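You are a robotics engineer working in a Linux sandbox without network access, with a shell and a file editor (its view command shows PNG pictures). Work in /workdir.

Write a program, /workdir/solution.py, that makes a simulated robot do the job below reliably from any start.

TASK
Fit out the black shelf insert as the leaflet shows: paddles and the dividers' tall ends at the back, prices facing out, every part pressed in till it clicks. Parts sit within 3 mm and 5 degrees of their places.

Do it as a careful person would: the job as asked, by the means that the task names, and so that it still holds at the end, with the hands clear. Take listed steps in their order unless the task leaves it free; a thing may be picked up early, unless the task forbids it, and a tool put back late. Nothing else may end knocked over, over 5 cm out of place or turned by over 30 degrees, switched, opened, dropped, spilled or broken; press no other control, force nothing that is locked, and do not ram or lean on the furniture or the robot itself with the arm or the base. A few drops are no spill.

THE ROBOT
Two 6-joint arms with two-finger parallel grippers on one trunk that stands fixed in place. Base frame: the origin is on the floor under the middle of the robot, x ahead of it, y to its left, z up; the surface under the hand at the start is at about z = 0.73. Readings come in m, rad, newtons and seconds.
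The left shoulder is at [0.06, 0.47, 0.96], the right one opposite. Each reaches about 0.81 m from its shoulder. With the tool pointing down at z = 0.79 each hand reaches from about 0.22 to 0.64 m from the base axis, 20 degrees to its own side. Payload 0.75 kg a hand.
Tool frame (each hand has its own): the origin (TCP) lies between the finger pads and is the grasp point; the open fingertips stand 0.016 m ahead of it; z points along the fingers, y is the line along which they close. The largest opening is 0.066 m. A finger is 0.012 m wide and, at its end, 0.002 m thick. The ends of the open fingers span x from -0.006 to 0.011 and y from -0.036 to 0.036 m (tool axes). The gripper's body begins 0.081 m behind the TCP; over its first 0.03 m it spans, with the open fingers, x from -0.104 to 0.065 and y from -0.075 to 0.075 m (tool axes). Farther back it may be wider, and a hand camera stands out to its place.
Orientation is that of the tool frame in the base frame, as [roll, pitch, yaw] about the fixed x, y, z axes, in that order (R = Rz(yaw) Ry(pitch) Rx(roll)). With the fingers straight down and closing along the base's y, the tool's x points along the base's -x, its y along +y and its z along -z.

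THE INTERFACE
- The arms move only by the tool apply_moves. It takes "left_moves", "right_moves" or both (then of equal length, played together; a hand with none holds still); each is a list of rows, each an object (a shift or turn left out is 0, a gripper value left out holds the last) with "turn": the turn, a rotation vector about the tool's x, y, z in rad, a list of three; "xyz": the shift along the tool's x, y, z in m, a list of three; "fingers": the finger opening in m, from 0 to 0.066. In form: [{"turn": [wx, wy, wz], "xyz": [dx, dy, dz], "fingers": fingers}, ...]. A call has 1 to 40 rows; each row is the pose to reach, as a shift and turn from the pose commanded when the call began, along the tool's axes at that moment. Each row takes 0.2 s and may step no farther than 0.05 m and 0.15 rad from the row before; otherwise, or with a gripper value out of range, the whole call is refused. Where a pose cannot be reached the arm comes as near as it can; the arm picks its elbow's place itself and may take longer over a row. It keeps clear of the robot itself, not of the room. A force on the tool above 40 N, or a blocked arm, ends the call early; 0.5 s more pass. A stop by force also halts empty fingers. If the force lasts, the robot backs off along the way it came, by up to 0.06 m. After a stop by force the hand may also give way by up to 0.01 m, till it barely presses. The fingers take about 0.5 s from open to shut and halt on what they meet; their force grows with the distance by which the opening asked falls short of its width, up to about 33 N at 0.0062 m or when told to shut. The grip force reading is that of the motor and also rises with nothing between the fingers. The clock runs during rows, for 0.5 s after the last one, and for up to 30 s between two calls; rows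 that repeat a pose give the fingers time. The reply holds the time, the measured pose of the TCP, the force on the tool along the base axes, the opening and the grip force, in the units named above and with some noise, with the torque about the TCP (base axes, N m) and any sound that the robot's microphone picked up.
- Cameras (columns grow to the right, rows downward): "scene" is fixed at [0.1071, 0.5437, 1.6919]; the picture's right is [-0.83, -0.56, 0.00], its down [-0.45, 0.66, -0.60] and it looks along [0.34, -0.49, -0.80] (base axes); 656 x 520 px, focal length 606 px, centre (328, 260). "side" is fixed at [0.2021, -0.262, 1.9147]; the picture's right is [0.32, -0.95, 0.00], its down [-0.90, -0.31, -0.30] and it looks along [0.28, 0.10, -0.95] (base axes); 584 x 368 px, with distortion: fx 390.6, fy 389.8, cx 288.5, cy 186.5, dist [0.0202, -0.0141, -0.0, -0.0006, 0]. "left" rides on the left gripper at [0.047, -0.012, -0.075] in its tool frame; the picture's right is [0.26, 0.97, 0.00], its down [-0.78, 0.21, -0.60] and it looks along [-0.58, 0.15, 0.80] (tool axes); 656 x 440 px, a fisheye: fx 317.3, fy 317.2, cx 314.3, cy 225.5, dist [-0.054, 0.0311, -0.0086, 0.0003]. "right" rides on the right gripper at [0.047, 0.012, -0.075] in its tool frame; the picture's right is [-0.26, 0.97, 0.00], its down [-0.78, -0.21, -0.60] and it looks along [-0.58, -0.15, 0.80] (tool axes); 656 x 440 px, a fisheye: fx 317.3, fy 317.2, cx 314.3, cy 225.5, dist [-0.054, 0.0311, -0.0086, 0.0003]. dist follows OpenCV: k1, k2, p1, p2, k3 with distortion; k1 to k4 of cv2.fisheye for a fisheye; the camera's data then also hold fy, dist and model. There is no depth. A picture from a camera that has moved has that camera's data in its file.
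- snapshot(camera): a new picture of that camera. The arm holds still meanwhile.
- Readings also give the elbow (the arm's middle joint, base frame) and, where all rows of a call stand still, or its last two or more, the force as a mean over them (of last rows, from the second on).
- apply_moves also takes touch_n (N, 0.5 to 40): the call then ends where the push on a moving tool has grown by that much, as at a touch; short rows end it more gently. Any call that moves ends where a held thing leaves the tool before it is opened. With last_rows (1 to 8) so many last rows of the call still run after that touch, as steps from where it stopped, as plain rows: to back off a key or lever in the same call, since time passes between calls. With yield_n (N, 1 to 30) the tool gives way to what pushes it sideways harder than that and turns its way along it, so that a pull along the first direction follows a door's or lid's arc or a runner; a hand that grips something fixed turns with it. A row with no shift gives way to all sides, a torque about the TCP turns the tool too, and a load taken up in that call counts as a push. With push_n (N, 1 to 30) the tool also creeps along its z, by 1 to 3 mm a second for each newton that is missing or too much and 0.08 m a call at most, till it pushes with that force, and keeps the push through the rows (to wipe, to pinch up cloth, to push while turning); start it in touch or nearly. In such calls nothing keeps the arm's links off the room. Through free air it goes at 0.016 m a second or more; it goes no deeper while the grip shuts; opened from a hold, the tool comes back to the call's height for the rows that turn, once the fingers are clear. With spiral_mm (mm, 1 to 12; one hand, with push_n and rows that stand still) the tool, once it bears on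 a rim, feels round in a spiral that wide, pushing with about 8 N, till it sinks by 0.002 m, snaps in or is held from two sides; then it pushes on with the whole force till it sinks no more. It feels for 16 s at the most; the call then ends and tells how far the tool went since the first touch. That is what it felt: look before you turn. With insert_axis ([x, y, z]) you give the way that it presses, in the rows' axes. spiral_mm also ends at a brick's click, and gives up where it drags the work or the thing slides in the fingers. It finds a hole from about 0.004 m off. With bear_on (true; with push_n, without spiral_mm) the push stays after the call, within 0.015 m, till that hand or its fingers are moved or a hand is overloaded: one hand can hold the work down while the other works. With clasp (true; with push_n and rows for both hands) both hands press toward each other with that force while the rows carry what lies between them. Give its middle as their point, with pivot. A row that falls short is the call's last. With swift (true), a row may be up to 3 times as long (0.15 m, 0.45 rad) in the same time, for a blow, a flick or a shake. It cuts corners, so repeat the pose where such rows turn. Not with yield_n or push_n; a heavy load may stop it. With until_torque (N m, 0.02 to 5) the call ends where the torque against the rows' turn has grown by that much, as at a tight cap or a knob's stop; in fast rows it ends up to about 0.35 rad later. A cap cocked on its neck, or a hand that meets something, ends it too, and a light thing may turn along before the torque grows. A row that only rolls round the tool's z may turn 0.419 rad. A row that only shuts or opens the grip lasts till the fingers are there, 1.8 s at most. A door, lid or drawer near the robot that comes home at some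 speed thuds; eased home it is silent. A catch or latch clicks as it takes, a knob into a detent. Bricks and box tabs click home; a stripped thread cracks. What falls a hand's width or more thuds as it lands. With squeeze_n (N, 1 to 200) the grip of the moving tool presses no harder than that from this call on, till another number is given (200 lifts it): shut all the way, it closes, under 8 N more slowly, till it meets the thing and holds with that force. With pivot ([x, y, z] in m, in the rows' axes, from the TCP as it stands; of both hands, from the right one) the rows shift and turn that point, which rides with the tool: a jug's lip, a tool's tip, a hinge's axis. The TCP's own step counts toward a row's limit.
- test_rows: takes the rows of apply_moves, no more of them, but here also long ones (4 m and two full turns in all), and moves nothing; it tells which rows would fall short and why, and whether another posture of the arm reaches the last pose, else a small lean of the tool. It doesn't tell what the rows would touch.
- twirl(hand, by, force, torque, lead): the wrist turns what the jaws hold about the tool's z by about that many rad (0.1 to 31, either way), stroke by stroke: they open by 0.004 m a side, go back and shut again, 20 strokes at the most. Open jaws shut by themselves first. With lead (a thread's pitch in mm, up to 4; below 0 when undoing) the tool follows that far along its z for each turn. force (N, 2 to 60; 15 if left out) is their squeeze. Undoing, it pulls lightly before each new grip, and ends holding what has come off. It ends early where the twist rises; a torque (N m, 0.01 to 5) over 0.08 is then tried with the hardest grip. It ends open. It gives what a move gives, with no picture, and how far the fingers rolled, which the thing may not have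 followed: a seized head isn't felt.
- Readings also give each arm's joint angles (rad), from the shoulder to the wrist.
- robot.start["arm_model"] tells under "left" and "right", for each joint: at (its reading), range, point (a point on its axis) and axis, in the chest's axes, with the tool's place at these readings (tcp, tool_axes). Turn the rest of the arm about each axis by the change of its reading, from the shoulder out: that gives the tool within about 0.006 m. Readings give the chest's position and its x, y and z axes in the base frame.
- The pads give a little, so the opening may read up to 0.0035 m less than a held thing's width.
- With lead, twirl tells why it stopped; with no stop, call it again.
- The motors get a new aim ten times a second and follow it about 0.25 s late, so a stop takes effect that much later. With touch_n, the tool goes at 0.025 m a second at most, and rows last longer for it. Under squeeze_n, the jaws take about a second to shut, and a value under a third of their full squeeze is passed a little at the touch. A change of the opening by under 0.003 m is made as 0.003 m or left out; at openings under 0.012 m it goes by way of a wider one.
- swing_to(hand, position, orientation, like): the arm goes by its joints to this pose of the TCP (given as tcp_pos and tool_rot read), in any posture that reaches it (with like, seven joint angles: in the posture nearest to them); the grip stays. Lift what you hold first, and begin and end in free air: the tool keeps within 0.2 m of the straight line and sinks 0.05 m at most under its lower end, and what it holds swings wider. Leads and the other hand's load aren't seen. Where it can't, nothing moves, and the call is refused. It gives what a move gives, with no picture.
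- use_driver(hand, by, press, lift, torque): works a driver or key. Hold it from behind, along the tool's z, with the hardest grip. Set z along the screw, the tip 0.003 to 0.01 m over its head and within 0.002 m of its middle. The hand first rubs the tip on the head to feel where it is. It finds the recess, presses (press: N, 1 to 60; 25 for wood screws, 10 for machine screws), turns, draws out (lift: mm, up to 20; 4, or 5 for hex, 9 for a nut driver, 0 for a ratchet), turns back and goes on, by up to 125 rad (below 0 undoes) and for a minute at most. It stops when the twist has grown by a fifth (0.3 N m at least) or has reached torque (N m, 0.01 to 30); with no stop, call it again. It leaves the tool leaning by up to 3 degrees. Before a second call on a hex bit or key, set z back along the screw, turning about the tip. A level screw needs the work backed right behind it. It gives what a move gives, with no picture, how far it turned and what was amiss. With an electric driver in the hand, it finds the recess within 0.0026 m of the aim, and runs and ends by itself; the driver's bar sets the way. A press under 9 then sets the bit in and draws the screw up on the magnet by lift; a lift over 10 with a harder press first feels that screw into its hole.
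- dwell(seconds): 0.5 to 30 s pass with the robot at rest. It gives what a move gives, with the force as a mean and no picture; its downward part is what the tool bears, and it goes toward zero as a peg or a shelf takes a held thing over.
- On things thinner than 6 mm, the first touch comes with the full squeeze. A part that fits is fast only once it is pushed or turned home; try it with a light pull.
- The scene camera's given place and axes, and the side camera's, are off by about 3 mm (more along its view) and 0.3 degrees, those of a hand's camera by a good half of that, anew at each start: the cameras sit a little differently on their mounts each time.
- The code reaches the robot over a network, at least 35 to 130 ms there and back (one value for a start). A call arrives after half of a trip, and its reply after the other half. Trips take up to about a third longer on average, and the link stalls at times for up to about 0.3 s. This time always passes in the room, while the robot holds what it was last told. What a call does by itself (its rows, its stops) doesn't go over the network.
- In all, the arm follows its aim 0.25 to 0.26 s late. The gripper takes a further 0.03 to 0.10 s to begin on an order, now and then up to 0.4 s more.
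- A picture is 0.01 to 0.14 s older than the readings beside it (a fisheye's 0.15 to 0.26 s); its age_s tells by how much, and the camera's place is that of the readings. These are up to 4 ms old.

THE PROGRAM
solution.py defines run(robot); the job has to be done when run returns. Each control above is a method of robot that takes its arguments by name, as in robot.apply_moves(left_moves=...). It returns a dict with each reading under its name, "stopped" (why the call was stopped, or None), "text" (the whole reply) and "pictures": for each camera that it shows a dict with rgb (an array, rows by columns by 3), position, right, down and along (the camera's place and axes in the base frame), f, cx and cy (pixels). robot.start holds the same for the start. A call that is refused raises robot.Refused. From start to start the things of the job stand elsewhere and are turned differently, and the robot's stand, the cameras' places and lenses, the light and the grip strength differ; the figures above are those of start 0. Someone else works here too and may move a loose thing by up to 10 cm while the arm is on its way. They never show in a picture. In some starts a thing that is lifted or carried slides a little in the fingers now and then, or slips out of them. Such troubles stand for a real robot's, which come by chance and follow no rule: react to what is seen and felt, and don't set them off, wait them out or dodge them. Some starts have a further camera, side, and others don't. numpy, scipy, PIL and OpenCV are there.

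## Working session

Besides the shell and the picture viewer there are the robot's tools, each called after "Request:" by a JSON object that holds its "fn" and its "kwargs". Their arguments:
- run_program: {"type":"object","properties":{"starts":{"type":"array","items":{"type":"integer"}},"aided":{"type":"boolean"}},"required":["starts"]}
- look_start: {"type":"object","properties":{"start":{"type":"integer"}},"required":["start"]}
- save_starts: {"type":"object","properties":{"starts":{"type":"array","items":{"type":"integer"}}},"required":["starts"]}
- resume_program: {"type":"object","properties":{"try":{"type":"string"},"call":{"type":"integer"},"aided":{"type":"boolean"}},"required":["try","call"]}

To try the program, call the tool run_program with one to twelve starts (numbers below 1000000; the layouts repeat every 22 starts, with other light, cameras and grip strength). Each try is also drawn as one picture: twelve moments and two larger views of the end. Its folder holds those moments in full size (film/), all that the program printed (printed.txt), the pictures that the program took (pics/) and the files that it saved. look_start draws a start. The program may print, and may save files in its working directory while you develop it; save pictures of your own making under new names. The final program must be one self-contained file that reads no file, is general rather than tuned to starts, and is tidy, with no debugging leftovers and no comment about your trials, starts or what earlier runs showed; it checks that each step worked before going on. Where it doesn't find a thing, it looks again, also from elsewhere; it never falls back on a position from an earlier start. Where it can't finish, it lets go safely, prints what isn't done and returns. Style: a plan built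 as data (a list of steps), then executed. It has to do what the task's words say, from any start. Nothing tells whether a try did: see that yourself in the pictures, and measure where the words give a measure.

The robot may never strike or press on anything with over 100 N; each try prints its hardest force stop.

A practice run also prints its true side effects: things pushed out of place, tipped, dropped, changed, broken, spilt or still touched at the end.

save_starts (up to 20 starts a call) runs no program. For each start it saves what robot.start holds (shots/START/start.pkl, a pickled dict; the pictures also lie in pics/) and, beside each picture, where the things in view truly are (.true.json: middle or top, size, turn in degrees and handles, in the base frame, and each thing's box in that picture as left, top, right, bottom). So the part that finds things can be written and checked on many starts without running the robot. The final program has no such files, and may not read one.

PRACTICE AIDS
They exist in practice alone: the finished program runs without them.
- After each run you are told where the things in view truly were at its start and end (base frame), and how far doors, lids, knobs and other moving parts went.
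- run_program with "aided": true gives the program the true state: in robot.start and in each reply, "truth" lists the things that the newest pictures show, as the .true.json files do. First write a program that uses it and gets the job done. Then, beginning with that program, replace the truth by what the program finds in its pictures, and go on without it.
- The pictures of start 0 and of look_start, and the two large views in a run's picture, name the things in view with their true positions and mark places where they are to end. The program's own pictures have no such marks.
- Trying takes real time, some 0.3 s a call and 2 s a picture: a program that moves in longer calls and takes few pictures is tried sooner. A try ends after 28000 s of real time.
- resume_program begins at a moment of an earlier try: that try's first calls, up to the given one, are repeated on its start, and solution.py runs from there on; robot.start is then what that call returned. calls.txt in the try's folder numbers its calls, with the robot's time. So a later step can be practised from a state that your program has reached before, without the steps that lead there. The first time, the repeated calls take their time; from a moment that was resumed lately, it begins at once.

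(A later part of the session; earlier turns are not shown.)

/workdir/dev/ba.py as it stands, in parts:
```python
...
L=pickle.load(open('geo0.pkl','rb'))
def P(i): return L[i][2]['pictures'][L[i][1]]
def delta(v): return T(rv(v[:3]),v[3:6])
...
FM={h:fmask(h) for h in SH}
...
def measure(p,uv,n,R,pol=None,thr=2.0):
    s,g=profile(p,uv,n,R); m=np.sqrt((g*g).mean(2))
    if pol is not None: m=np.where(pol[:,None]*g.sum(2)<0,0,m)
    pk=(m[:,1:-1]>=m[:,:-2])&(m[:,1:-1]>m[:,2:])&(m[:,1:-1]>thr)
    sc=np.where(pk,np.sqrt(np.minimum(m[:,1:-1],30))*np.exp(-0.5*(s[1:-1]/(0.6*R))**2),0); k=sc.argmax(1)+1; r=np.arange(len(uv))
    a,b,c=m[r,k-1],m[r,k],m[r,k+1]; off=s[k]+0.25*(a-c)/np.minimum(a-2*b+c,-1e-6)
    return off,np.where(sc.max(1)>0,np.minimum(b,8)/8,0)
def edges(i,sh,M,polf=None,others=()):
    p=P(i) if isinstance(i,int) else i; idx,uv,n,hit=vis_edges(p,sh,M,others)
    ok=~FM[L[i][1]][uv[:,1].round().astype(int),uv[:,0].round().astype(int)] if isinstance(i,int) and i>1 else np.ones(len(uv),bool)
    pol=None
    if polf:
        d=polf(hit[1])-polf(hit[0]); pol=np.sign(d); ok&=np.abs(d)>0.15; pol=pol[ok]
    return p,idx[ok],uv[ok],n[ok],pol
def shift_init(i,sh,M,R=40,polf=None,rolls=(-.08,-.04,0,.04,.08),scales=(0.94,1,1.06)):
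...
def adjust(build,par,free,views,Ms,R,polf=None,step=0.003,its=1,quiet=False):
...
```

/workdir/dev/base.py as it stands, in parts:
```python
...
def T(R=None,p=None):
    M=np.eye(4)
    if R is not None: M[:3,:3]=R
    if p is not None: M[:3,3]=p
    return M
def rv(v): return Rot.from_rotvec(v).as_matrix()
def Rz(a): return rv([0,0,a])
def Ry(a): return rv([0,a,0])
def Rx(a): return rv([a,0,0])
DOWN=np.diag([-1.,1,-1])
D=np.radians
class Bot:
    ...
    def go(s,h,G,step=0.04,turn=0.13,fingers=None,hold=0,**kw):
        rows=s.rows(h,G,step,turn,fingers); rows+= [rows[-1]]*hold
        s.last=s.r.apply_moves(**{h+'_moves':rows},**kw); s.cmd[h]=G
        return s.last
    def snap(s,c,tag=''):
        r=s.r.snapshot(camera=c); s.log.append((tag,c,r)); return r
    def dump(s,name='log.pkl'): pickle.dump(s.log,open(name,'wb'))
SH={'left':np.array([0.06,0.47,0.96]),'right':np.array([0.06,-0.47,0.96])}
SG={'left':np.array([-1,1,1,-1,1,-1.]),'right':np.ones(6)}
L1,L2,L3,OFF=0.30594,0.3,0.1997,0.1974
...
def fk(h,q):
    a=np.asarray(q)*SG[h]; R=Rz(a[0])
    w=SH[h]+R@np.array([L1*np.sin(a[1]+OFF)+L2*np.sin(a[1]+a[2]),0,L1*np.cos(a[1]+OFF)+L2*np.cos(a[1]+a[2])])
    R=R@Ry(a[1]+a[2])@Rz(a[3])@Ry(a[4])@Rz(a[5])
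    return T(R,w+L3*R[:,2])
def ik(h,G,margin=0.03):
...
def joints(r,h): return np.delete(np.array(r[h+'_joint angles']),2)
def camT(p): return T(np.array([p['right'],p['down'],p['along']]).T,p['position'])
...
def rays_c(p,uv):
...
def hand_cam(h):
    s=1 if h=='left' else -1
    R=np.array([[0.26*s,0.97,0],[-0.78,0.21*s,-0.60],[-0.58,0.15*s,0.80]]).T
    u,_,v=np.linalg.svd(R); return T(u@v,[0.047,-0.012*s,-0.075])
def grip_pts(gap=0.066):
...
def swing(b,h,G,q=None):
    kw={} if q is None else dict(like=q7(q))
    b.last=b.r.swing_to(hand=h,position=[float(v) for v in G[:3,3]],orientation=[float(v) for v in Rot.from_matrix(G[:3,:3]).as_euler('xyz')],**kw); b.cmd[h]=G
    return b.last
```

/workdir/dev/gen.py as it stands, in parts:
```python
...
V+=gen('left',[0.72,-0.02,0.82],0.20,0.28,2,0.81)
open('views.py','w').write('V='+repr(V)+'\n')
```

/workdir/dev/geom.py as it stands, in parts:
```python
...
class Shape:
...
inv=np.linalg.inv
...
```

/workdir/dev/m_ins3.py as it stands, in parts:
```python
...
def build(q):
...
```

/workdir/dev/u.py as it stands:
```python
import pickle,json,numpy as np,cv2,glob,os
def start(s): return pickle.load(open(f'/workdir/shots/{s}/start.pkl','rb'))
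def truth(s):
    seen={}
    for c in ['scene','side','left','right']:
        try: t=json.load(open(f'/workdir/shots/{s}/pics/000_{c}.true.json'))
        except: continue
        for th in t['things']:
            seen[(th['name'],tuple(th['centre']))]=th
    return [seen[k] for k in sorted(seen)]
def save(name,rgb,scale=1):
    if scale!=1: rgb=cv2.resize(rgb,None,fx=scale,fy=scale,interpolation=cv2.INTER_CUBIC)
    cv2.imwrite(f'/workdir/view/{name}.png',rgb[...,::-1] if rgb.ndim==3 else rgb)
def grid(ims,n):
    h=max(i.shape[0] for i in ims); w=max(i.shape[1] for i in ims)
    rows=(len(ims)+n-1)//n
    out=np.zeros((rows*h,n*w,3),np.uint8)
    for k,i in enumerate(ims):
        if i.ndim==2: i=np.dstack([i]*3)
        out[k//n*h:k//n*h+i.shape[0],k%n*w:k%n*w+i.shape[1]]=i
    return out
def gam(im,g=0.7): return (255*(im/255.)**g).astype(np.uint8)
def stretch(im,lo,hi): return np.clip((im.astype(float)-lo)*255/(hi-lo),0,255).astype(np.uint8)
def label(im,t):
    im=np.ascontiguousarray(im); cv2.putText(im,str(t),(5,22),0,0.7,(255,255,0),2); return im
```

View /workdir/view/a.png

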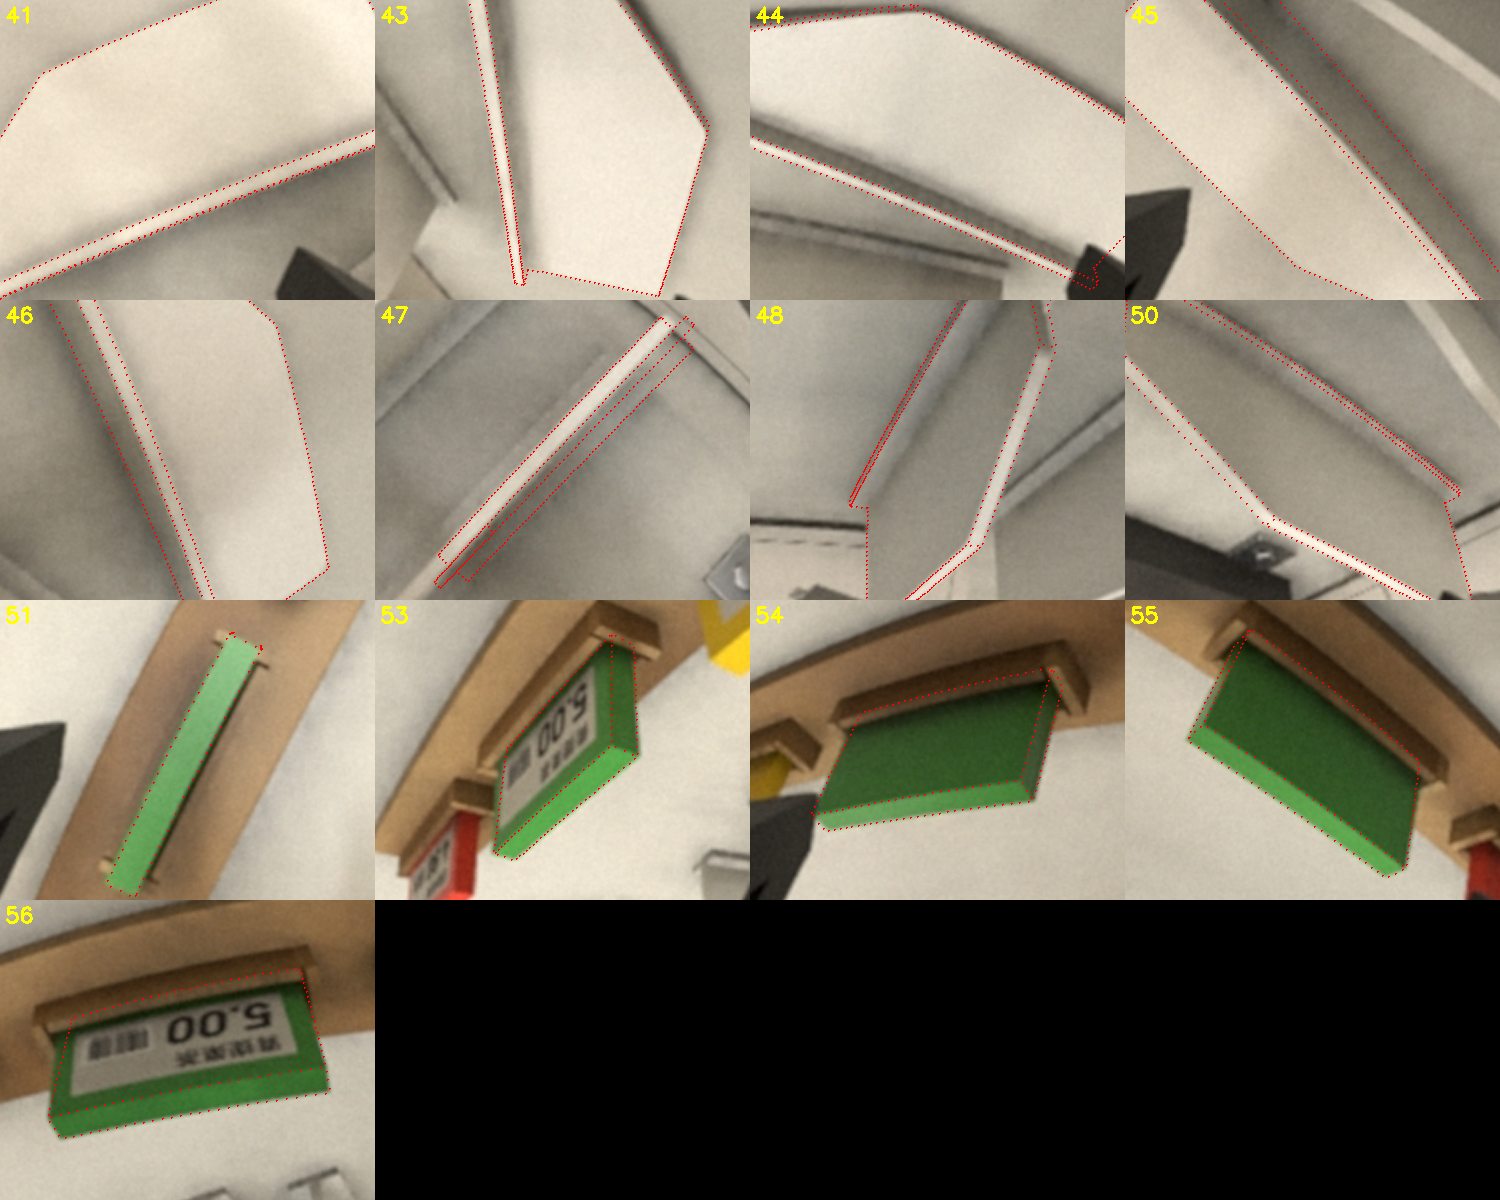

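```bash
cd /workdir
cd dev; cat > gen2.py <<'E'
from u import *
from base import *
rng=np.random.default_rng(1)
d=start(0)
def gen(h,n):
    p=d['pictures'][h]; HC=hand_cam(h); out=[]
    while len(out)<500:
        target=np.array([rng.uniform(0.5,0.58),rng.uniform(-0.08,0.04),0.75])
        a=rng.normal(size=3); a[2]=-abs(a[2])-0.3; a/=np.linalg.norm(a)
        if a[2]>-0.45: continue
        dist=rng.uniform(0.17,0.32); ray=rays_c(p,[rng.uniform(270,380),rng.uniform(100,220)])
        R=rv(a*rng.uniform(-np.pi,np.pi))@Rot.align_vectors([a],[ray])[0].as_matrix()
        G=T(R,target-dist*a)@np.linalg.inv(HC); P=grip_pts()@G[:3,:3].T+G[:3,3]
        if P[:,2].min()<0.83 or P[:,0].max()>0.64: continue
        qs=[q for q in ik(h,G,0.15) if q[2]>0.6 and abs(q[4])>0.3 and abs(q[3])<2.0]
        if qs: out.append(qs[0])
    sel=[out[0]]; W=np.array([3,2,2,1,1,0.7])
    while len(sel)<n: sel.append(max(out,key=lambda o:min(np.linalg.norm((o-s)*W) for s in sel)))
    sel.sort(key=lambda q:q[5])
    return [(h,'cal',s.round(4).tolist()) for s in sel]
open('views.py','w').write('V='+repr(gen('right',24)+gen('left',24))+'\n')
E
python3 gen2.py
cat > e3.py <<'E'
def run(robot):
    b=Bot(robot); t0=time.time()
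    home={h:T(DOWN,[0.3,0.42*(1 if h=='left' else -1),1.0]) for h in SH}
    for h in SH: swing(b,h,home[h])
    b.snap('scene')
    if 'side' in robot.start['pictures']: b.snap('side')
    cur='right'
    for h,tag,q in V:
        G=fk(h,q)
        if h!=cur: swing(b,cur,home[cur]); cur=h
        try:
            swing(b,h,G,q); r=robot.dwell(seconds=0.5); s=b.snap(h,tag); s['read']=r; s['cmd']=q
            if b.last['stopped']: print(tag,b.last['stopped'])
        except robot.Refused as e: print(tag,'refused',e); continue
    swing(b,'left',home['left']); print(time.time()-t0)
    h='right'; G=T(Ry(D(-40))@DOWN,[0.53,-0.05,0.83]); q0=ik(h,G)[0]; swing(b,h,T(None,[-0.03,-0.03,0.05])@G,q0); swing(b,h,G,q0)
    for k in list(range(1,8))+list(range(7,-8,-1))+list(range(-7,4)):
        q=q0+k*0.004*np.array([1,1,1,2,2,2]); r=b.go(h,fk(h,q)); s=b.snap(h,'stair'); s['read']=r; s['cmd']=q
    for k in range(3):
        r=robot.dwell(seconds=3); s=b.snap(h,'stair'); s['read']=r; s['cmd']=q
    print(time.time()-t0)
    b.dump()
E
cat base.py views.py e3.py > ../solution.py
```

```text
(no output)
```

Request:
{"fn": "run_program", "kwargs": {"starts": [1,2,3]}}

```text
start 1: the program ran to its end; ended at 235 s after 224 calls; force stops 0; side effects: none; picture: runs/007_start1/film.png
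truly, at the start (base frame, m): pusher track middle [0.539, -0.216, 0.759], turned -88.0 degrees; pusher track middle [0.562, -0.338, 0.75], turned -88.0 degrees; pusher track middle [0.377, -0.449, 0.75], turned 169.0 degrees; shelf divider middle [0.64, 0.167, 0.738], turned -119.0 degrees; shelf divider middle [0.59, 0.25, 0.76], turned -90.0 degrees; shelf divider middle [0.553, 0.307, 0.76], turned -99.0 degrees; shelf divider middle [0.612, 0.441, 0.736], turned -151.0 degrees; front stop middle [0.423, 0.039, 0.736], turned 90.0 degrees; front stop middle [0.637, -0.423, 0.736], turned 55.0 degrees; front stop middle [0.43, -0.291, 0.736], turned -66.0 degrees; red lane tag middle [0.432, 0.18, 0.757], turned -92.0 degrees; yellow lane tag middle [0.439, 0.356, 0.757], turned -92.0 degrees; green lane tag middle [0.435, 0.268, 0.757], turned -92.0 degrees; tag rack middle [0.435, 0.268, 0.739], turned -92.0 degrees
truly, at the end (base frame, m): pusher track middle [0.539, -0.216, 0.759], turned -88.0 degrees; pusher track middle [0.562, -0.338, 0.75], turned -88.0 degrees; pusher track middle [0.377, -0.449, 0.75], turned 169.0 degrees; shelf divider middle [0.64, 0.167, 0.738], turned -119.0 degrees; shelf divider middle [0.59, 0.25, 0.76], turned -90.0 degrees; shelf divider middle [0.553, 0.307, 0.76], turned -99.0 degrees; shelf divider middle [0.612, 0.441, 0.736], turned -151.0 degrees; front stop middle [0.423, 0.039, 0.736], turned 90.0 degrees; front stop middle [0.637, -0.423, 0.736], turned 55.0 degrees; front stop middle [0.43, -0.291, 0.736], turned -66.0 degrees; red lane tag middle [0.432, 0.18, 0.757], turned -92.0 degrees; yellow lane tag middle [0.439, 0.356, 0.757], turned -92.0 degrees; green lane tag middle [0.435, 0.268, 0.757], turned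 -92.0 degrees; pusher shelf leaflet middle [0.829, -0.001, 0.863], turned -91.0 degrees; tag rack middle [0.435, 0.268, 0.739], turned -92.0 degrees; gold bottle cap middle [0.485, 0.77, 0.872], turned -102.0 degrees
176.31369543075562
237.75611424446106

start 2: the program ran to its end; ended at 230 s after 224 calls; force stops 0; side effects: none; picture: runs/007_start2/film.png
truly, at the start (base frame, m): pusher track middle [0.609, -0.269, 0.759], turned -106.0 degrees; pusher track middle [0.759, -0.437, 0.75], turned 96.0 degrees; pusher track middle [0.514, -0.507, 0.75], turned 58.0 degrees; shelf divider middle [0.619, 0.157, 0.76], turned -91.0 degrees; shelf divider middle [0.628, 0.266, 0.76], turned -92.0 degrees; shelf divider middle [0.583, 0.323, 0.76], turned -96.0 degrees; shelf divider middle [0.661, 0.425, 0.736], turned -62.0 degrees; front stop middle [0.668, -0.18, 0.737], turned 161.0 degrees; front stop middle [0.512, -0.368, 0.736], turned 17.0 degrees; front stop middle [0.418, -0.293, 0.736], turned 172.0 degrees; red lane tag middle [0.439, 0.233, 0.757], turned -83.0 degrees; yellow lane tag middle [0.416, 0.407, 0.757], turned -83.0 degrees; green lane tag middle [0.428, 0.32, 0.757], turned -83.0 degrees; tag rack middle [0.428, 0.32, 0.739], turned -83.0 degrees
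truly, at the end (base frame, m): pusher track middle [0.609, -0.269, 0.759], turned -106.0 degrees; pusher track middle [0.759, -0.437, 0.75], turned 96.0 degrees; pusher track middle [0.514, -0.507, 0.75], turned 58.0 degrees; shelf divider middle [0.632, 0.169, 0.76], turned -98.0 degrees; shelf divider middle [0.628, 0.266, 0.76], turned -92.0 degrees; shelf divider middle [0.583, 0.323, 0.76], turned -96.0 degrees; shelf divider middle [0.661, 0.425, 0.736], turned -62.0 degrees; front stop middle [0.668, -0.18, 0.737], turned 161.0 degrees; front stop middle [0.512, -0.368, 0.736], turned 17.0 degrees; front stop middle [0.418, -0.293, 0.736], turned 172.0 degrees; red lane tag middle [0.439, 0.233, 0.757], turned -83.0 degrees; yellow lane tag middle [0.416, 0.407, 0.757], turned -83.0 degrees; green lane tag middle [0.428, 0.32, 0.757], turned -83.0 degrees; pusher shelf leaflet middle [0.824, -0.02, 0.863], turned -90.0 degrees; tag rack middle [0.428, 0.32, 0.739], turned -83.0 degrees; gold-capped tea bottle middle [0.485, 0.77, 0.803], turned -102.0 degrees
176.54633402824402
237.8253481388092

start 3: the program ran to its end; ended at 228 s after 224 calls; force stops 0; side effects: none; picture: runs/007_start3/film.png
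truly, at the start (base frame, m): pusher track middle [0.573, -0.222, 0.759], turned -86.0 degrees; pusher track middle [0.552, -0.305, 0.75], turned -83.0 degrees; pusher track middle [0.727, -0.332, 0.75], turned 73.0 degrees; shelf divider middle [0.608, 0.196, 0.76], turned -92.0 degrees; shelf divider middle [0.584, 0.249, 0.76], turned -86.0 degrees; shelf divider middle [0.627, 0.328, 0.76], turned -88.0 degrees; shelf divider middle [0.621, 0.461, 0.736], turned 15.0 degrees; front stop middle [0.404, -0.169, 0.736], turned -32.0 degrees; front stop middle [0.41, -0.346, 0.736], turned 138.0 degrees; front stop middle [0.451, -0.461, 0.736], turned 69.0 degrees; red lane tag middle [0.412, 0.23, 0.757], turned -101.0 degrees; yellow lane tag middle [0.445, 0.403, 0.757], turned -101.0 degrees; green lane tag middle [0.428, 0.316, 0.757], turned -101.0 degrees; tag rack middle [0.428, 0.316, 0.739], turned -101.0 degrees
truly, at the end (base frame, m): pusher track middle [0.573, -0.222, 0.759], turned -86.0 degrees; pusher track middle [0.552, -0.305, 0.75], turned -83.0 degrees; pusher track middle [0.727, -0.332, 0.75], turned 73.0 degrees; shelf divider middle [0.608, 0.196, 0.76], turned -92.0 degrees; shelf divider middle [0.584, 0.249, 0.76], turned -86.0 degrees; shelf divider middle [0.627, 0.328, 0.76], turned -88.0 degrees; shelf divider middle [0.621, 0.461, 0.736], turned 15.0 degrees; front stop middle [0.404, -0.169, 0.736], turned -32.0 degrees; front stop middle [0.41, -0.346, 0.736], turned 138.0 degrees; front stop middle [0.451, -0.461, 0.736], turned 69.0 degrees; red lane tag middle [0.412, 0.23, 0.757], turned -101.0 degrees; yellow lane tag middle [0.445, 0.403, 0.757], turned -101.0 degrees; green lane tag middle [0.428, 0.316, 0.757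], turned -101.0 degrees; tag rack middle [0.428, 0.316, 0.739], turned -101.0 degrees; pusher shelf leaflet middle [0.808, 0.079, 0.863], turned -88.0 degrees; gold bottle cap middle [0.485, 0.77, 0.872], turned -102.0 degrees
174.77812314033508
235.31254410743713
```

```bash
cd /workdir; ls dev runs; cd dev; for s in 1 2 3; do cp ../runs/007_start$s/log.pkl cal$s.pkl; done; python3 -c "
from u import *
from base import *
for s in (1,2):
  L=pickle.load(open(f'cal{s}.pkl','rb'))
  st=[r for t,c,r in L if t=='stair']
  q0=st[0]['cmd']
  for r in st[::1 if s==1 else 3]:
    R=r['read']; G=T(Rot.from_euler('xyz',R['right_tool_rot']).as_matrix(),R['right_tcp_pos']); qi=ik('right',G)[0]
    print(((r['cmd']-q0)*1000).round(0),((joints(R,'right')-q0)*1000).round(0),((qi-q0)*1000).round(1),R['right_ft_force'])
"

```

```text
dev:
ba.py
base.py
divider.pkl
e1.py
e2.py
e3.py
gen.py
gen2.py
geo0.pkl
geom.py
ins.pkl
ins2.pkl
ins3.pkl
m_ins.py
m_ins2.py
m_ins3.py
m_parts.py
stop.pkl
tab.py
tag.pkl
track.pkl
u.py
views.py

runs:
002_start1
004_start0
005_start0
006_start0
007_start1
007_start2
007_start3
[0. 0. 0. 0. 0. 0.] [ 0.  7.  5. -3. -4.  0.] [ 0.   6.   7.1 -4.2 -2.7  1.7] [-1.2, -2.0, 2.3]
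[4. 4. 4. 8. 8. 8.] [ 0.  9.  9. 10.  1.  3.] [1.2 7.7 9.7 7.8 1.4 7.4] [3.0, 1.3, 4.2]
[ 8.  8.  8. 16. 16. 16.] [ 3. 12. 12. 19.  8. 10.] [ 3.4 10.2 14.4 18.5  6.3 13.2] [1.7, -0.2, 2.8]
[12. 12. 12. 24. 24. 24.] [ 9. 16. 18. 28. 17. 21.] [ 8.8 14.3 21.  26.7 14.6 24.2] [-2.1, -4.5, 3.6]
[16. 16. 16. 32. 32. 32.] [14. 23. 19. 30. 30. 28.] [14.7 22.5 18.8 29.6 32.1 29.8] [-2.1, -3.2, 3.1]
[20. 20. 20. 40. 40. 40.] [17. 26. 19. 45. 36. 37.] [17.8 22.2 23.6 44.  33.1 38.6] [1.4, 0.5, 3.6]
[24. 24. 24. 48. 48. 48.] [23. 26. 30. 45. 39. 51.] [23.9 25.6 32.2 43.2 39.  54.6] [2.3, 2.5, 2.1]
[24. 24. 24. 48. 48. 48.] [23. 30. 30. 52. 44. 45.] [23.3 28.1 32.6 49.5 42.4 47.9] [-4.3, -6.4, 4.2]
[20. 20. 20. 40. 40. 40.] [23. 32. 26. 49. 44. 37.] [23.  28.9 28.6 49.9 43.2 36.9] [-12.5, -14.9, 4.8]
[16. 16. 16. 32. 32. 32.] [21. 32. 21. 42. 41. 31.] [20.6 30.  23.5 40.9 41.6 34.3] [-10.8, -13.1, 2.6]
[12. 12. 12. 24. 24. 24.] [14. 32. 18. 30. 30. 21.] [14.5 29.9 21.4 28.4 30.  23.9] [-4.1, -4.6, 2.5]
[ 8.  8.  8. 16. 16. 16.] [12. 32. 11. 26. 29. 14.] [11.7 30.1 13.1 25.8 26.9 14.1] [-6.0, -8.8, 1.2]
[4. 4. 4. 8. 8. 8.] [ 7. 32. 11. 12. 10. 12.] [ 6.6 30.6 12.2 12.   8.2 13.9] [-0.3, 1.6, -1.3]
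[0. 0. 0. 0. 0. 0.] [ 3. 32.  5.  5.  6.  3.] [ 4.1 32.1  5.6  3.2  7.8  4.4] [-3.6, -2.7, -1.2]
[-4. -4. -4. -8. -8. -8.] [ -4.  32.   4.   3.  -1. -11.] [-2.9 30.8  4.   3.   1.2 -8.6] [-5.3, -5.1, -2.5]
[ -8.  -8.  -8. -16. -16. -16.] [ -5.  32.   2. -10. -10. -18.] [ -5.2  30.    4.3 -12.1 -10.4 -15.5] [1.3, 3.3, -4.2]
[-12. -12. -12. -24. -24. -24.] [ -9.  32.  -2. -19. -20. -21.] [ -8.3  29.9   0.5 -20.  -19.8 -20.1] [-1.3, -1.2, -3.0]
[-16. -16. -16. -32. -32. -32.] [-12.  32. -10. -23. -22. -33.] [-11.8  29.9  -9.3 -24.2 -20.3 -30.6] [-3.6, -2.8, -4.0]
[-20. -20. -20. -40. -40. -40.] [-16.  30. -14. -38. -38. -38.] [-16.1  29.4 -11.7 -40.3 -38.1 -36.2] [7.8, 10.9, -5.1]
[-24. -24. -24. -48. -48. -48.] [-19.  30. -19. -38. -41. -51.] [-19.5  28.5 -16.4 -43.  -41.2 -45.3] [3.2, 6.5, -5.7]
[-28. -28. -28. -56. -56. -56.] [-23.  26. -19. -51. -48. -52.] [-23.   24.2 -16.1 -50.7 -50.2 -50.8] [3.1, 5.9, -6.2]
[-32. -32. -32. -64. -64. -64.] [-28.  23. -22. -54. -57. -66.] [-27.3  22.4 -21.1 -58.4 -56.7 -61.7] [-0.1, 1.0, -6.3]
[-32. -32. -32. -64. -64. -64.] [-28.  23. -24. -54. -57. -68.] [-28.   22.1 -23.7 -56.  -55.1 -65.4] [-1.2, 0.4, -6.8]
[-28. -28. -28. -56. -56. -56.] [-28.  23. -24. -56. -57. -54.] [-28.8  21.  -23.3 -54.9 -57.7 -54.5] [4.6, 4.1, -6.1]
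[-24. -24. -24. -48. -48. -48.] [-26.  21. -24. -44. -46. -56.] [-26.4  19.4 -21.3 -47.  -47.6 -51.1] [-2.5, -3.3, -4.1]
[-20. -20. -20. -40. -40. -40.] [-21.  21. -26. -38. -38. -49.] [-21.8  19.5 -22.2 -41.5 -39.4 -43.9] [0.0, -2.3, -2.6]
[-16. -16. -16. -32. -32. -32.] [-19.  21. -15. -26. -36. -37.] [-19.2  20.1 -15.3 -28.1 -34.6 -33.8] [5.0, 4.7, -3.9]
[-12. -12. -12. -24. -24. -24.] [-14.  21. -10. -24. -29. -23.] [-13.7  20.6 -10.4 -26.9 -27.2 -18.1] [9.4, 10.1, -3.6]
[ -8.  -8.  -8. -16. -16. -16.] [ -9.  21.  -5. -19. -17. -19.] [ -8.6  18.9  -2.  -20.5 -17.9 -16.4] [8.4, 8.5, -2.9]
[-4. -4. -4. -8. -8. -8.] [ -4.  21.   5. -12. -10.  -4.] [ -4.6  19.3   6.1 -11.3 -11.3  -1.8] [-1.1, -1.6, -0.5]
[0. 0. 0. 0. 0. 0.] [-2. 21.  9. -2. -6.  0.] [-1.  19.1 10.5 -2.5 -5.4  2.2] [3.7, 4.1, -1.0]
[4. 4. 4. 8. 8. 8.] [ 3. 21.  9.  7.  6.  5.] [ 2.9 19.  11.1  5.   6.5  8.3] [-0.8, -2.5, 0.4]
[ 8.  8.  8. 16. 16. 16.] [ 5. 21. 19. 14.  8. 16.] [ 6.  19.  20.6 12.4  7.4 18.8] [5.4, 6.9, 0.2]
[ 8.  8.  8. 16. 16. 16.] [ 7. 21. 23. 14.  8. 17.] [ 6.3 19.3 23.7 12.4  7.2 19.1] [3.7, 4.1, 0.9]
[ 8.  8.  8. 16. 16. 16.] [ 7. 21. 23. 14.  8. 17.] [ 7.  19.6 25.4 12.1  7.1 19.2] [2.2, 2.2, 0.5]
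[ 8.  8.  8. 16. 16. 16.] [ 7. 21. 25. 14.  8. 17.] [ 7.5 20.1 26.2 10.9  7.5 21.1] [1.9, 1.5, 0.8]
[0. 0. 0. 0. 0. 0.] [-2.  9.  9.  2. -4. -9.] [-2.1  8.5 10.  -1.5 -4.2 -4.7] [-7.0, -10.7, 3.1]
[12. 12. 12. 24. 24. 24.] [10. 23. 11. 19. 18. 28.] [11.1 21.3 10.5 18.2 21.1 30.2] [3.0, 3.0, 2.3]
[24. 24. 24. 48. 48. 48.] [23. 37. 18. 47. 48. 47.] [22.7 34.4 21.2 45.7 46.2 49.3] [3.6, 2.8, 2.9]
[16. 16. 16. 32. 32. 32.] [17. 37. 21. 42. 39. 28.] [18.  35.5 22.8 41.6 38.5 28.9] [-2.6, -2.0, 1.0]
[4. 4. 4. 8. 8. 8.] [ 7. 37. 12. 17. 13.  9.] [ 5.8 35.  15.  15.5 12.5 10.9] [-3.8, -3.3, -0.6]
[ -8.  -8.  -8. -16. -16. -16.] [ -4.  35.  -0. -10.  -8. -14.] [ -4.5  33.    2.8 -10.5 -10.  -12.2] [-4.2, -4.1, -3.6]
[-20. -20. -20. -40. -40. -40.] [-19.  33. -10. -28. -34. -44.] [-18.2  31.5  -8.  -30.  -34.3 -41.2] [-3.1, -2.3, -6.6]
[-32. -32. -32. -64. -64. -64.] [-30.  23. -19. -56. -59. -68.] [-28.3  20.7 -17.1 -60.6 -57.6 -62.7] [-2.4, -1.8, -5.7]
[-24. -24. -24. -48. -48. -48.] [-26.  21. -24. -49. -50. -52.] [-25.3  19.4 -22.9 -49.2 -49.2 -50.1] [6.0, 6.2, -4.4]
[-12. -12. -12. -24. -24. -24.] [-14.  21. -14. -23. -29. -28.] [-15.   18.8 -11.3 -23.6 -29.9 -27.3] [9.2, 10.0, -2.3]
[0. 0. 0. 0. 0. 0.] [-2. 21. -7. -3. -4. -5.] [-1.7 18.9 -4.9 -4.8 -3.6 -2.7] [5.3, 6.7, 1.3]
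[ 8.  8.  8. 16. 16. 16.] [ 7. 23.  5. 21. 18. 12.] [ 6.5 20.6  8.4 18.3 17.7 15.6] [-1.2, -0.6, 2.0]
```

```bash
cd /workdir/dev
cat > an1.py <<'E'
import ba
from m_ins3 import *
par=pickle.load(open('ins3.pkl','rb'))[0]
sh=Shape(build(par),0.005); W=T(None,[0.59,-0.02,0.75]); out={}
for s in(1,2,3):
    ba.L[:]=pickle.load(open(f'cal{s}.pkl','rb')); L=ba.L
    for h in SH:
        m=np.percentile([P(i)['rgb'].max(2) for i in range(len(L)) if L[i][1]==h and L[i][0]=='cal'],85,axis=0)<90
        ba.FM[h]=cv2.dilate(m.astype(np.uint8),np.ones((7,7),np.uint8))>0
    rows=[]; prev=None
    for i in range(2,len(L)):
        if L[i][0]=='stair' and prev is not None: M=[inv(camT(P(i)))@prev]
        else: M=[shift_init(i,sh,inv(camT(P(i)))@W,R=44,polf=polf,scales=(0.96,1,1.04))]
        for R in(6,3,2): adjust(build,par,[],[i],M,R,polf,0.005,2,quiet=True)
        p,idx,uv,n,pol=edges(i,sh,M[0],polf); off,w=measure(p,uv,n,2,pol); q=((np.abs(off)<0.7)&(w>0)).mean()
        if L[i][0]=='stair': prev=camT(P(i))@M[0]
        rows.append(dict(tag=L[i][0],h=L[i][1],M=M[0],C=camT(P(i)),read={k:v for k,v in L[i][2]['read'].items() if k!='pictures'},q=q,n=len(w),cmd=L[i][2]['cmd']))
    out[s]=rows; print(s,np.round([r['q'] for r in rows],2))
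pickle.dump(out,open('an1.pkl','wb'))
E
time python3 an1.py
```

```text
1 [0.66 0.56 0.59 0.71 0.62 0.6  0.76 0.6  0.57 0.67 0.67 0.56 0.54 0.58 0.56 0.68 0.68 0.58 0.72 0.6  0.74 0.72 0.69 0.72 0.67 0.67 0.63 0.62 0.59 0.64 0.72 0.66 0.77 0.67 0.62 0.77 0.64 0.68 0.63
 0.68 0.65 0.75 0.62 0.64 0.71 0.69 0.6  0.67 0.77 0.77 0.76 0.8  0.8  0.79 0.81 0.8  0.8  0.81 0.8  0.79 0.77 0.78 0.8  0.77 0.78 0.76 0.77 0.75 0.74 0.74 0.76 0.74 0.75 0.73 0.73 0.75 0.75 0.78
 0.76 0.78 0.79 0.81 0.78 0.79]
2 [0.73 0.67 0.67 0.81 0.71 0.67 0.8  0.67 0.68 0.71 0.75 0.72 0.76 0.67 0.68 0.79 0.75 0.73 0.79 0.68 0.82 0.81 0.81 0.83 0.6  0.62 0.56 0.54 0.54 0.57 0.63 0.6  0.67 0.64 0.57 0.64 0.4  0.64 0.55
 0.61 0.65 0.75 0.61 0.57 0.65 0.55 0.49 0.58 0.8  0.8  0.8  0.81 0.83 0.79 0.82 0.82 0.83 0.82 0.8  0.81 0.78 0.79 0.81 0.8  0.77 0.78 0.77 0.75 0.79 0.73 0.77 0.79 0.75 0.79 0.78 0.77 0.79 0.78
 0.79 0.77 0.8  0.81 0.81 0.8 ]
3 [0.65 0.59 0.59 0.73 0.62 0.63 0.74 0.63 0.61 0.66 0.68 0.65 0.76 0.57 0.64 0.72 0.68 0.62 0.75 0.63 0.77 0.77 0.7  0.74 0.64 0.63 0.57 0.65 0.64 0.6  0.68 0.67 0.76 0.64 0.6  0.77 0.71 0.67 0.59
 0.65 0.6  0.78 0.59 0.63 0.67 0.63 0.53 0.65 0.81 0.8  0.82 0.79 0.8  0.8  0.8  0.81 0.83 0.82 0.81 0.8  0.78 0.8  0.78 0.81 0.8  0.79 0.77 0.78 0.8  0.79 0.76 0.76 0.78 0.8  0.78 0.78 0.8  0.78
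 0.8  0.82 0.81 0.79 0.8  0.79]
real	2m26.222s
user	3m57.409s
sys	0m6.137s
```

```bash
cd /workdir/dev; cat > an2.py <<'E'
from u import *
from geom import *
from scipy.optimize import least_squares
out=pickle.load(open('an1.pkl','rb'))
def delta(v): return T(rv(v[:3]),v[3:6])
def frames(h,q):
    a=np.asarray(q)*SG[h]; R=Rz(a[0]); o=SH[h]
    e=o+R@np.array([np.sin(a[1]+OFF),0,np.cos(a[1]+OFF)])*L1; R3=R@Ry(a[1]+a[2]); w=e+R3[:,2]*L2
    R4=R3@Rz(a[3]); R6=R4@Ry(a[4])@Rz(a[5])
    ax=np.array([[0,0,1.],R[:,1],R[:,1],R3[:,2],R4[:,1],R6[:,2]])*SG[h][:,None]; pt=np.array([o,o,e,w,w,w])
    return ax,pt,R6
def grav(h,q):
    ax,pt,R6=frames(h,q); o,e,w=pt[0],pt[2],pt[3]
    masses=[(0.8,o+0.7*(e-o),1),(0.32,e+0.35*(w-e),2),(0.41,e+0.85*(w-e),3),(0.12,w+0.04*R6[:,2],4),(0.42,w+R6@[-0.034,0,0.094],5),(0.17,w+R6@[0,0,0.14],5)]
    return np.array([sum(ax[j]@np.cross(c-pt[j],[0,0,-9.81*m]) for m,c,k in masses if k>=j) for j in range(6)])
def pose(r,h): return T(Rot.from_euler('xyz',r[h+'_tool_rot']).as_matrix(),r[h+'_tcp_pos'])
def qof(r,h):
    q=joints(r,h); c=ik(h,pose(r,h),-1); return min(c,key=lambda a:np.abs(a-q).sum())
if __name__=='__main__':
  W0=T(None,[0.59,-0.02,0.75])
  for s in out:
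    for h in SH:
        R=[r for r in out[s] if r['h']==h and r['tag']=='cal' and r['q']>0.5]
        Q=[qof(r['read'],h) for r in R]; Gv=[grav(h,q) for q in Q]; HC=[inv(pose(r['read'],h))@r['C'] for r in R]
        def res(x,mode):
            o=[]
            for r,q,g,hc in zip(R,Q,Gv,HC):
                qq=q+x[:6]
                if mode>=1: qq=qq+x[12:18]*g
                if mode>=2: qq=qq+x[18:24]*np.tanh(g/np.array([1,.3,.3,.05,.05,.03]))
                C=fk(h,qq)@hc@delta(x[6:12]); Wd=inv(W0@(delta(x[24:30]) if mode>=3 else np.eye(4)))@C@r['M']
                o.append(np.r_[Rot.from_matrix(Wd[:3,:3]).as_rotvec()*200,Wd[:3,3]*1000])
            return np.array(o)
        for mode in(0,1,2,3):
            x=least_squares(lambda x:np.r_[res(x,mode).ravel(),x[:6]*10,x[6:9]*300,x[9:12]*600,x[12:24]*20,x[24:]*300],np.zeros(30),loss='soft_l1').x; e=res(x,mode)
            print(s,h,mode,'rot deg',np.degrees(np.sqrt((e[:,:3]**2).mean(0))/200).round(2),'mm',np.sqrt((e[:,3:]**2).mean(0)).round(2))
            if mode in(1,3): print('    off',(x[:6]*1000).round(0),'mount',(x[6:12]*1000).round(1),'sag',(x[12:18]*1000).round(1),'bl',(x[18:24]*1000).round(0),'W',(x[24:]*1000).round(1))
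E
python3 an2.py
```

```text
1 left 0 rot deg [0.31 0.33 0.08] mm [0.39 0.69 0.68]
1 left 1 rot deg [0.34 0.32 0.07] mm [0.35 0.54 0.62]
    off [  3.   1.  -5.   8. -12. -57.] mount [ 0.4  2.5  1.7  0.2  1.9 -1.2] sag [0.  0.2 1.3 4.8 3.3 4. ] bl [0. 0. 0. 0. 0. 0.] W [0. 0. 0. 0. 0. 0.]
1 left 2 rot deg [0.34 0.32 0.07] mm [0.37 0.53 0.61]
1 left 3 rot deg [0.1  0.24 0.05] mm [0.23 0.29 0.6 ]
    off [  1.   3.  -7.   7. -12. -60.] mount [-0.6  2.7  1.8  0.3  1.  -0.3] sag [ 0.  -0.   0.4 -1.8  3.4 -0.6] bl [-0.  1. -2.  1. -1. -0.] W [ 3.5 -1.7 -0.3  3.  -1.6  1.6]
1 right 0 rot deg [0.16 0.39 0.08] mm [0.38 0.28 0.6 ]
1 right 1 rot deg [0.16 0.4  0.08] mm [0.35 0.3  0.54]
    off [-3. 10. -6.  4.  5. 18.] mount [-0.7  3.6  1.6  4.3  0.6 -2.1] sag [ 0.  -0.5  0.6 -0.4 -2.  -1.4] bl [0. 0. 0. 0. 0. 0.] W [0. 0. 0. 0. 0. 0.]
1 right 2 rot deg [0.16 0.39 0.08] mm [0.34 0.3  0.53]
1 right 3 rot deg [0.13 0.4  0.07] mm [0.31 0.29 0.51]
    off [-3.  6. -5.  4.  5. 18.] mount [-1.   3.5  1.6  4.3  0.6 -2.5] sag [-0.  -0.4  0.8 -2.4 -1.  -9.1] bl [ 0.  2. -1.  0. -0.  1.] W [-1.   0.6 -0.  -0.1 -0.   1. ]
2 left 0 rot deg [0.22 0.25 0.14] mm [0.54 1.08 0.72]
2 left 1 rot deg [0.26 0.22 0.16] mm [0.51 0.76 0.47]
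    off [ 17.  19.  -4. -66.  12.  14.] mount [-1.5  0.2  0.1  0.3  0.   1.6] sag [ 0.  -0.5 -1.8 -5.2 -4.3 -0.5] bl [0. 0. 0. 0. 0. 0.] W [0. 0. 0. 0. 0. 0.]
2 left 2 rot deg [0.26 0.21 0.16] mm [0.54 0.72 0.46]
2 left 3 rot deg [0.08 0.13 0.1 ] mm [0.35 0.34 0.33]
    off [ 19.   7.   1. -65.  12.  20.] mount [-1.7  0.2  0.1  0.   0.7  0.3] sag [ 0.   0.  -0.2 -3.3 -1.4 -1. ] bl [-0.  2.  0. -0. -0. -0.] W [-4.   7.6  0.4 -3.5  1.8  0.7]
2 right 0 rot deg [0.33 0.32 0.24] mm [0.57 0.44 0.69]
2 right 1 rot deg [0.32 0.31 0.24] mm [0.41 0.35 0.48]
    off [ -7.  13. -12.  16.  28.  30.] mount [-3.5 -1.7 -1.4  1.1  1.6 -0.2] sag [-0.  -0.5 -1.   2.8  3.3  7.6] bl [0. 0. 0. 0. 0. 0.] W [0. 0. 0. 0. 0. 0.]
2 right 2 rot deg [0.32 0.32 0.24] mm [0.41 0.35 0.48]
2 right 3 rot deg [0.12 0.1  0.05] mm [0.2  0.21 0.37]
    off [-5.  3. -7. 15. 29. 28.] mount [-3.4 -0.6 -0.5  0.6  2.  -0.9] sag [ 0.  -0.2 -0.2  4.8  3.   1.3] bl [-0.  1. -2. -0. -0. -0.] W [-5.7 -6.5 -0.8 -1.8  0.1  2.5]
3 left 0 rot deg [0.12 0.17 0.05] mm [0.35 0.42 0.44]
3 left 1 rot deg [0.12 0.16 0.06] mm [0.33 0.36 0.45]
    off [  6.   7.   1. -19.  -4.  39.] mount [-1.1  0.5  0.1  1.1 -1.6  1.4] sag [-0.  -0.1 -0.8 -1.3 -1.7 -1.2] bl [0. 0. 0. 0. 0. 0.] W [0. 0. 0. 0. 0. 0.]
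3 left 2 rot deg [0.12 0.16 0.06] mm [0.33 0.37 0.45]
3 left 3 rot deg [0.11 0.15 0.05] mm [0.29 0.34 0.44]
    off [  6.   1.   3. -19.  -4.  39.] mount [-1.3  0.6  0.1  1.1 -1.4  0.9] sag [ 0.   0.1 -0.4 -0.4 -0.8 -1.8] bl [-0.  0.  1. -0. -0.  0.] W [ 0.3  1.4 -0.  -0.7  0.7  1.3]
3 right 0 rot deg [0.2  0.09 0.1 ] mm [0.37 0.29 0.45]
3 right 1 rot deg [0.21 0.08 0.1 ] mm [0.3  0.28 0.27]
    off [ -0.  11.  -9.  -3.  14. -46.] mount [-3.3 -0.  -0.4  2.6  0.  -1.2] sag [-0.  -0.5  0.1  1.2  0.5  0.4] bl [0. 0. 0. 0. 0. 0.] W [0. 0. 0. 0. 0. 0.]
3 right 2 rot deg [0.21 0.08 0.1 ] mm [0.29 0.29 0.28]
3 right 3 rot deg [0.13 0.06 0.07] mm [0.23 0.23 0.25]
    off [ -0.   5.  -6.  -3.  15. -46.] mount [-3.4  0.1 -0.3  2.5  0.2 -1.8] sag [-0.  -0.3  0.6  2.3  0.6 -7.1] bl [ 0.  1. -2. -0. -0.  0.] W [-3.  -1.2 -0.1 -0.7 -0.4  1.3]
```

```bash
cd /workdir/dev
cat > e4.py <<'E'
def run(robot):
    b=Bot(robot)
    home={h:T(DOWN,[0.3,0.42*(1 if h=='left' else -1),1.0]) for h in SH}
    for h in SH: swing(b,h,home[h])
    def shot(h,tag):
        s=b.snap(h,tag); s['read']=b.last
    for h in SH:
        G=T(Ry(D(25))@DOWN,[0.42,0.42*(1 if h=='left' else -1),0.93]); swing(b,h,G)
        for f in(0.066,0.056,0.04,0.02,0.007,0.0,0.066):
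            b.go(h,G,fingers=f,hold=3); shot(h,'own')
        swing(b,h,home[h])
    R0=Rx(D(-90))
    def cam_at(c,t,roll):
        p=robot.start['pictures']['left']; a=np.array(t)-c; a/=np.linalg.norm(a); best=None
        for r in np.arange(0,6.28,0.05):
            R=rv(a*r)@Rot.align_vectors([a],[rays_c(p,[345,150])])[0].as_matrix(); G=T(R,c)@np.linalg.inv(hand_cam('left'))
            qs=ik('left',G,0.1)
            if qs and (best is None or R[:,1]@roll>best[0]): best=(R[:,1]@roll,G,qs[0])
        return best[1:]
    G=T(R0,[0.36,0.0,0.90]); q=ik('right',G); print(q); q=[a for a in q if a[4]>0] or q; q=q[0]
    q[5]=-2.9; swing(b,'right',fk('right',q),q); b.go('right',fk('right',q),fingers=0.02,hold=3)
    Gl,ql=cam_at(np.array([0.36,0.03,1.13]),[0.36,-0.05,0.9],np.array([0,1,0])); print(Gl,ql); swing(b,'left',Gl,ql)
    for a in np.arange(-2.9,3.0,np.pi/8):
        q[5]=a; b.go('right',fk('right',q),hold=1); shot('left','hull')
    b.dump()
E
cat base.py e4.py > ../solution.py; cd ..; python3 -c "
from solution import *
print(ik('right',T(Rx(D(-90)),[0.36,0.0,0.90])))"
```

```text
[array([0.7334, 0.7001, 1.8606, 2.2163, 1.1946, 2.0246]), array([ 0.7334,  0.7001,  1.8606, -0.9253, -1.1946, -1.117 ])]
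```

Request:
{"fn": "run_program", "kwargs": {"starts": [3]}}

```text
start 3: the program ran to its end; ended at 66 s after 69 calls; force stops 0; side effects: none; picture: runs/008_start3/film.png
truly, at the start (base frame, m): pusher track middle [0.573, -0.222, 0.759], turned -86.0 degrees; pusher track middle [0.552, -0.305, 0.75], turned -83.0 degrees; pusher track middle [0.727, -0.332, 0.75], turned 73.0 degrees; shelf divider middle [0.608, 0.196, 0.76], turned -92.0 degrees; shelf divider middle [0.584, 0.249, 0.76], turned -86.0 degrees; shelf divider middle [0.627, 0.328, 0.76], turned -88.0 degrees; shelf divider middle [0.621, 0.461, 0.736], turned 15.0 degrees; front stop middle [0.404, -0.169, 0.736], turned -32.0 degrees; front stop middle [0.41, -0.346, 0.736], turned 138.0 degrees; front stop middle [0.451, -0.461, 0.736], turned 69.0 degrees; red lane tag middle [0.412, 0.23, 0.757], turned -101.0 degrees; yellow lane tag middle [0.445, 0.403, 0.757], turned -101.0 degrees; green lane tag middle [0.428, 0.316, 0.757], turned -101.0 degrees; tag rack middle [0.428, 0.316, 0.739], turned -101.0 degrees
truly, at the end (base frame, m): pusher track middle [0.573, -0.222, 0.759], turned -86.0 degrees; pusher track middle [0.552, -0.305, 0.75], turned -83.0 degrees; pusher track middle [0.727, -0.332, 0.75], turned 73.0 degrees; shelf divider middle [0.608, 0.196, 0.76], turned -92.0 degrees; shelf divider middle [0.584, 0.249, 0.76], turned -86.0 degrees; shelf divider middle [0.627, 0.328, 0.76], turned -88.0 degrees; shelf divider middle [0.621, 0.461, 0.736], turned 15.0 degrees; front stop middle [0.404, -0.169, 0.736], turned -32.0 degrees; front stop middle [0.41, -0.346, 0.736], turned 138.0 degrees; front stop middle [0.451, -0.461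, 0.736], turned 69.0 degrees; red lane tag middle [0.412, 0.23, 0.757], turned -101.0 degrees; yellow lane tag middle [0.445, 0.403, 0.757], turned -101.0 degrees; green lane tag middle [0.428, 0.316, 0.757], turned -101.0 degrees; tag rack middle [0.428, 0.316, 0.739], turned -101.0 degrees
[array([0.7334, 0.7001, 1.8606, 2.2163, 1.1946, 2.0246]), array([ 0.7334,  0.7001,  1.8606, -0.9253, -1.1946, -1.117 ])]
[[-0.3241 -0.9433  0.0722  0.3693]
 [-0.7141  0.1939 -0.6726  0.0154]
 [ 0.6205 -0.2695 -0.7365  1.0424]
 [ 0.      0.      0.      1.    ]] [0.8265 0.2724 1.4435 0.5544 0.8706 1.8529]
```

```bash
cd /workdir/dev; cp ../runs/008_start3/log.pkl grip.pkl; python3 -c "
from u import *
L=pickle.load(open('grip.pkl','rb'))
print([(r['read'][c+'_finger_gap'],r['read'][c+'_grasp_force']) for t,c,r in L if t=='own'])
ims=[gam(r['pictures'][c]['rgb']) for t,c,r in L]
save('a',grid([ims[i] for i in (0,2,4,7,9,11)]+[ims[i] for i in (14,16,18,20,22,24,26,27,28)],3),0.72)
"
```

```text
[(0.066, 0.1), (0.0559, 0.0), (0.0399, 0.0), (0.0201, 0.2), (0.006, 0.0), (0.0, 25.8), (0.066, 0.0), (0.066, 0.0), (0.0559, 0.1), (0.0399, 0.0), (0.0201, 0.1), (0.006, 0.2), (0.0, 25.5), (0.066, 0.0)]
```

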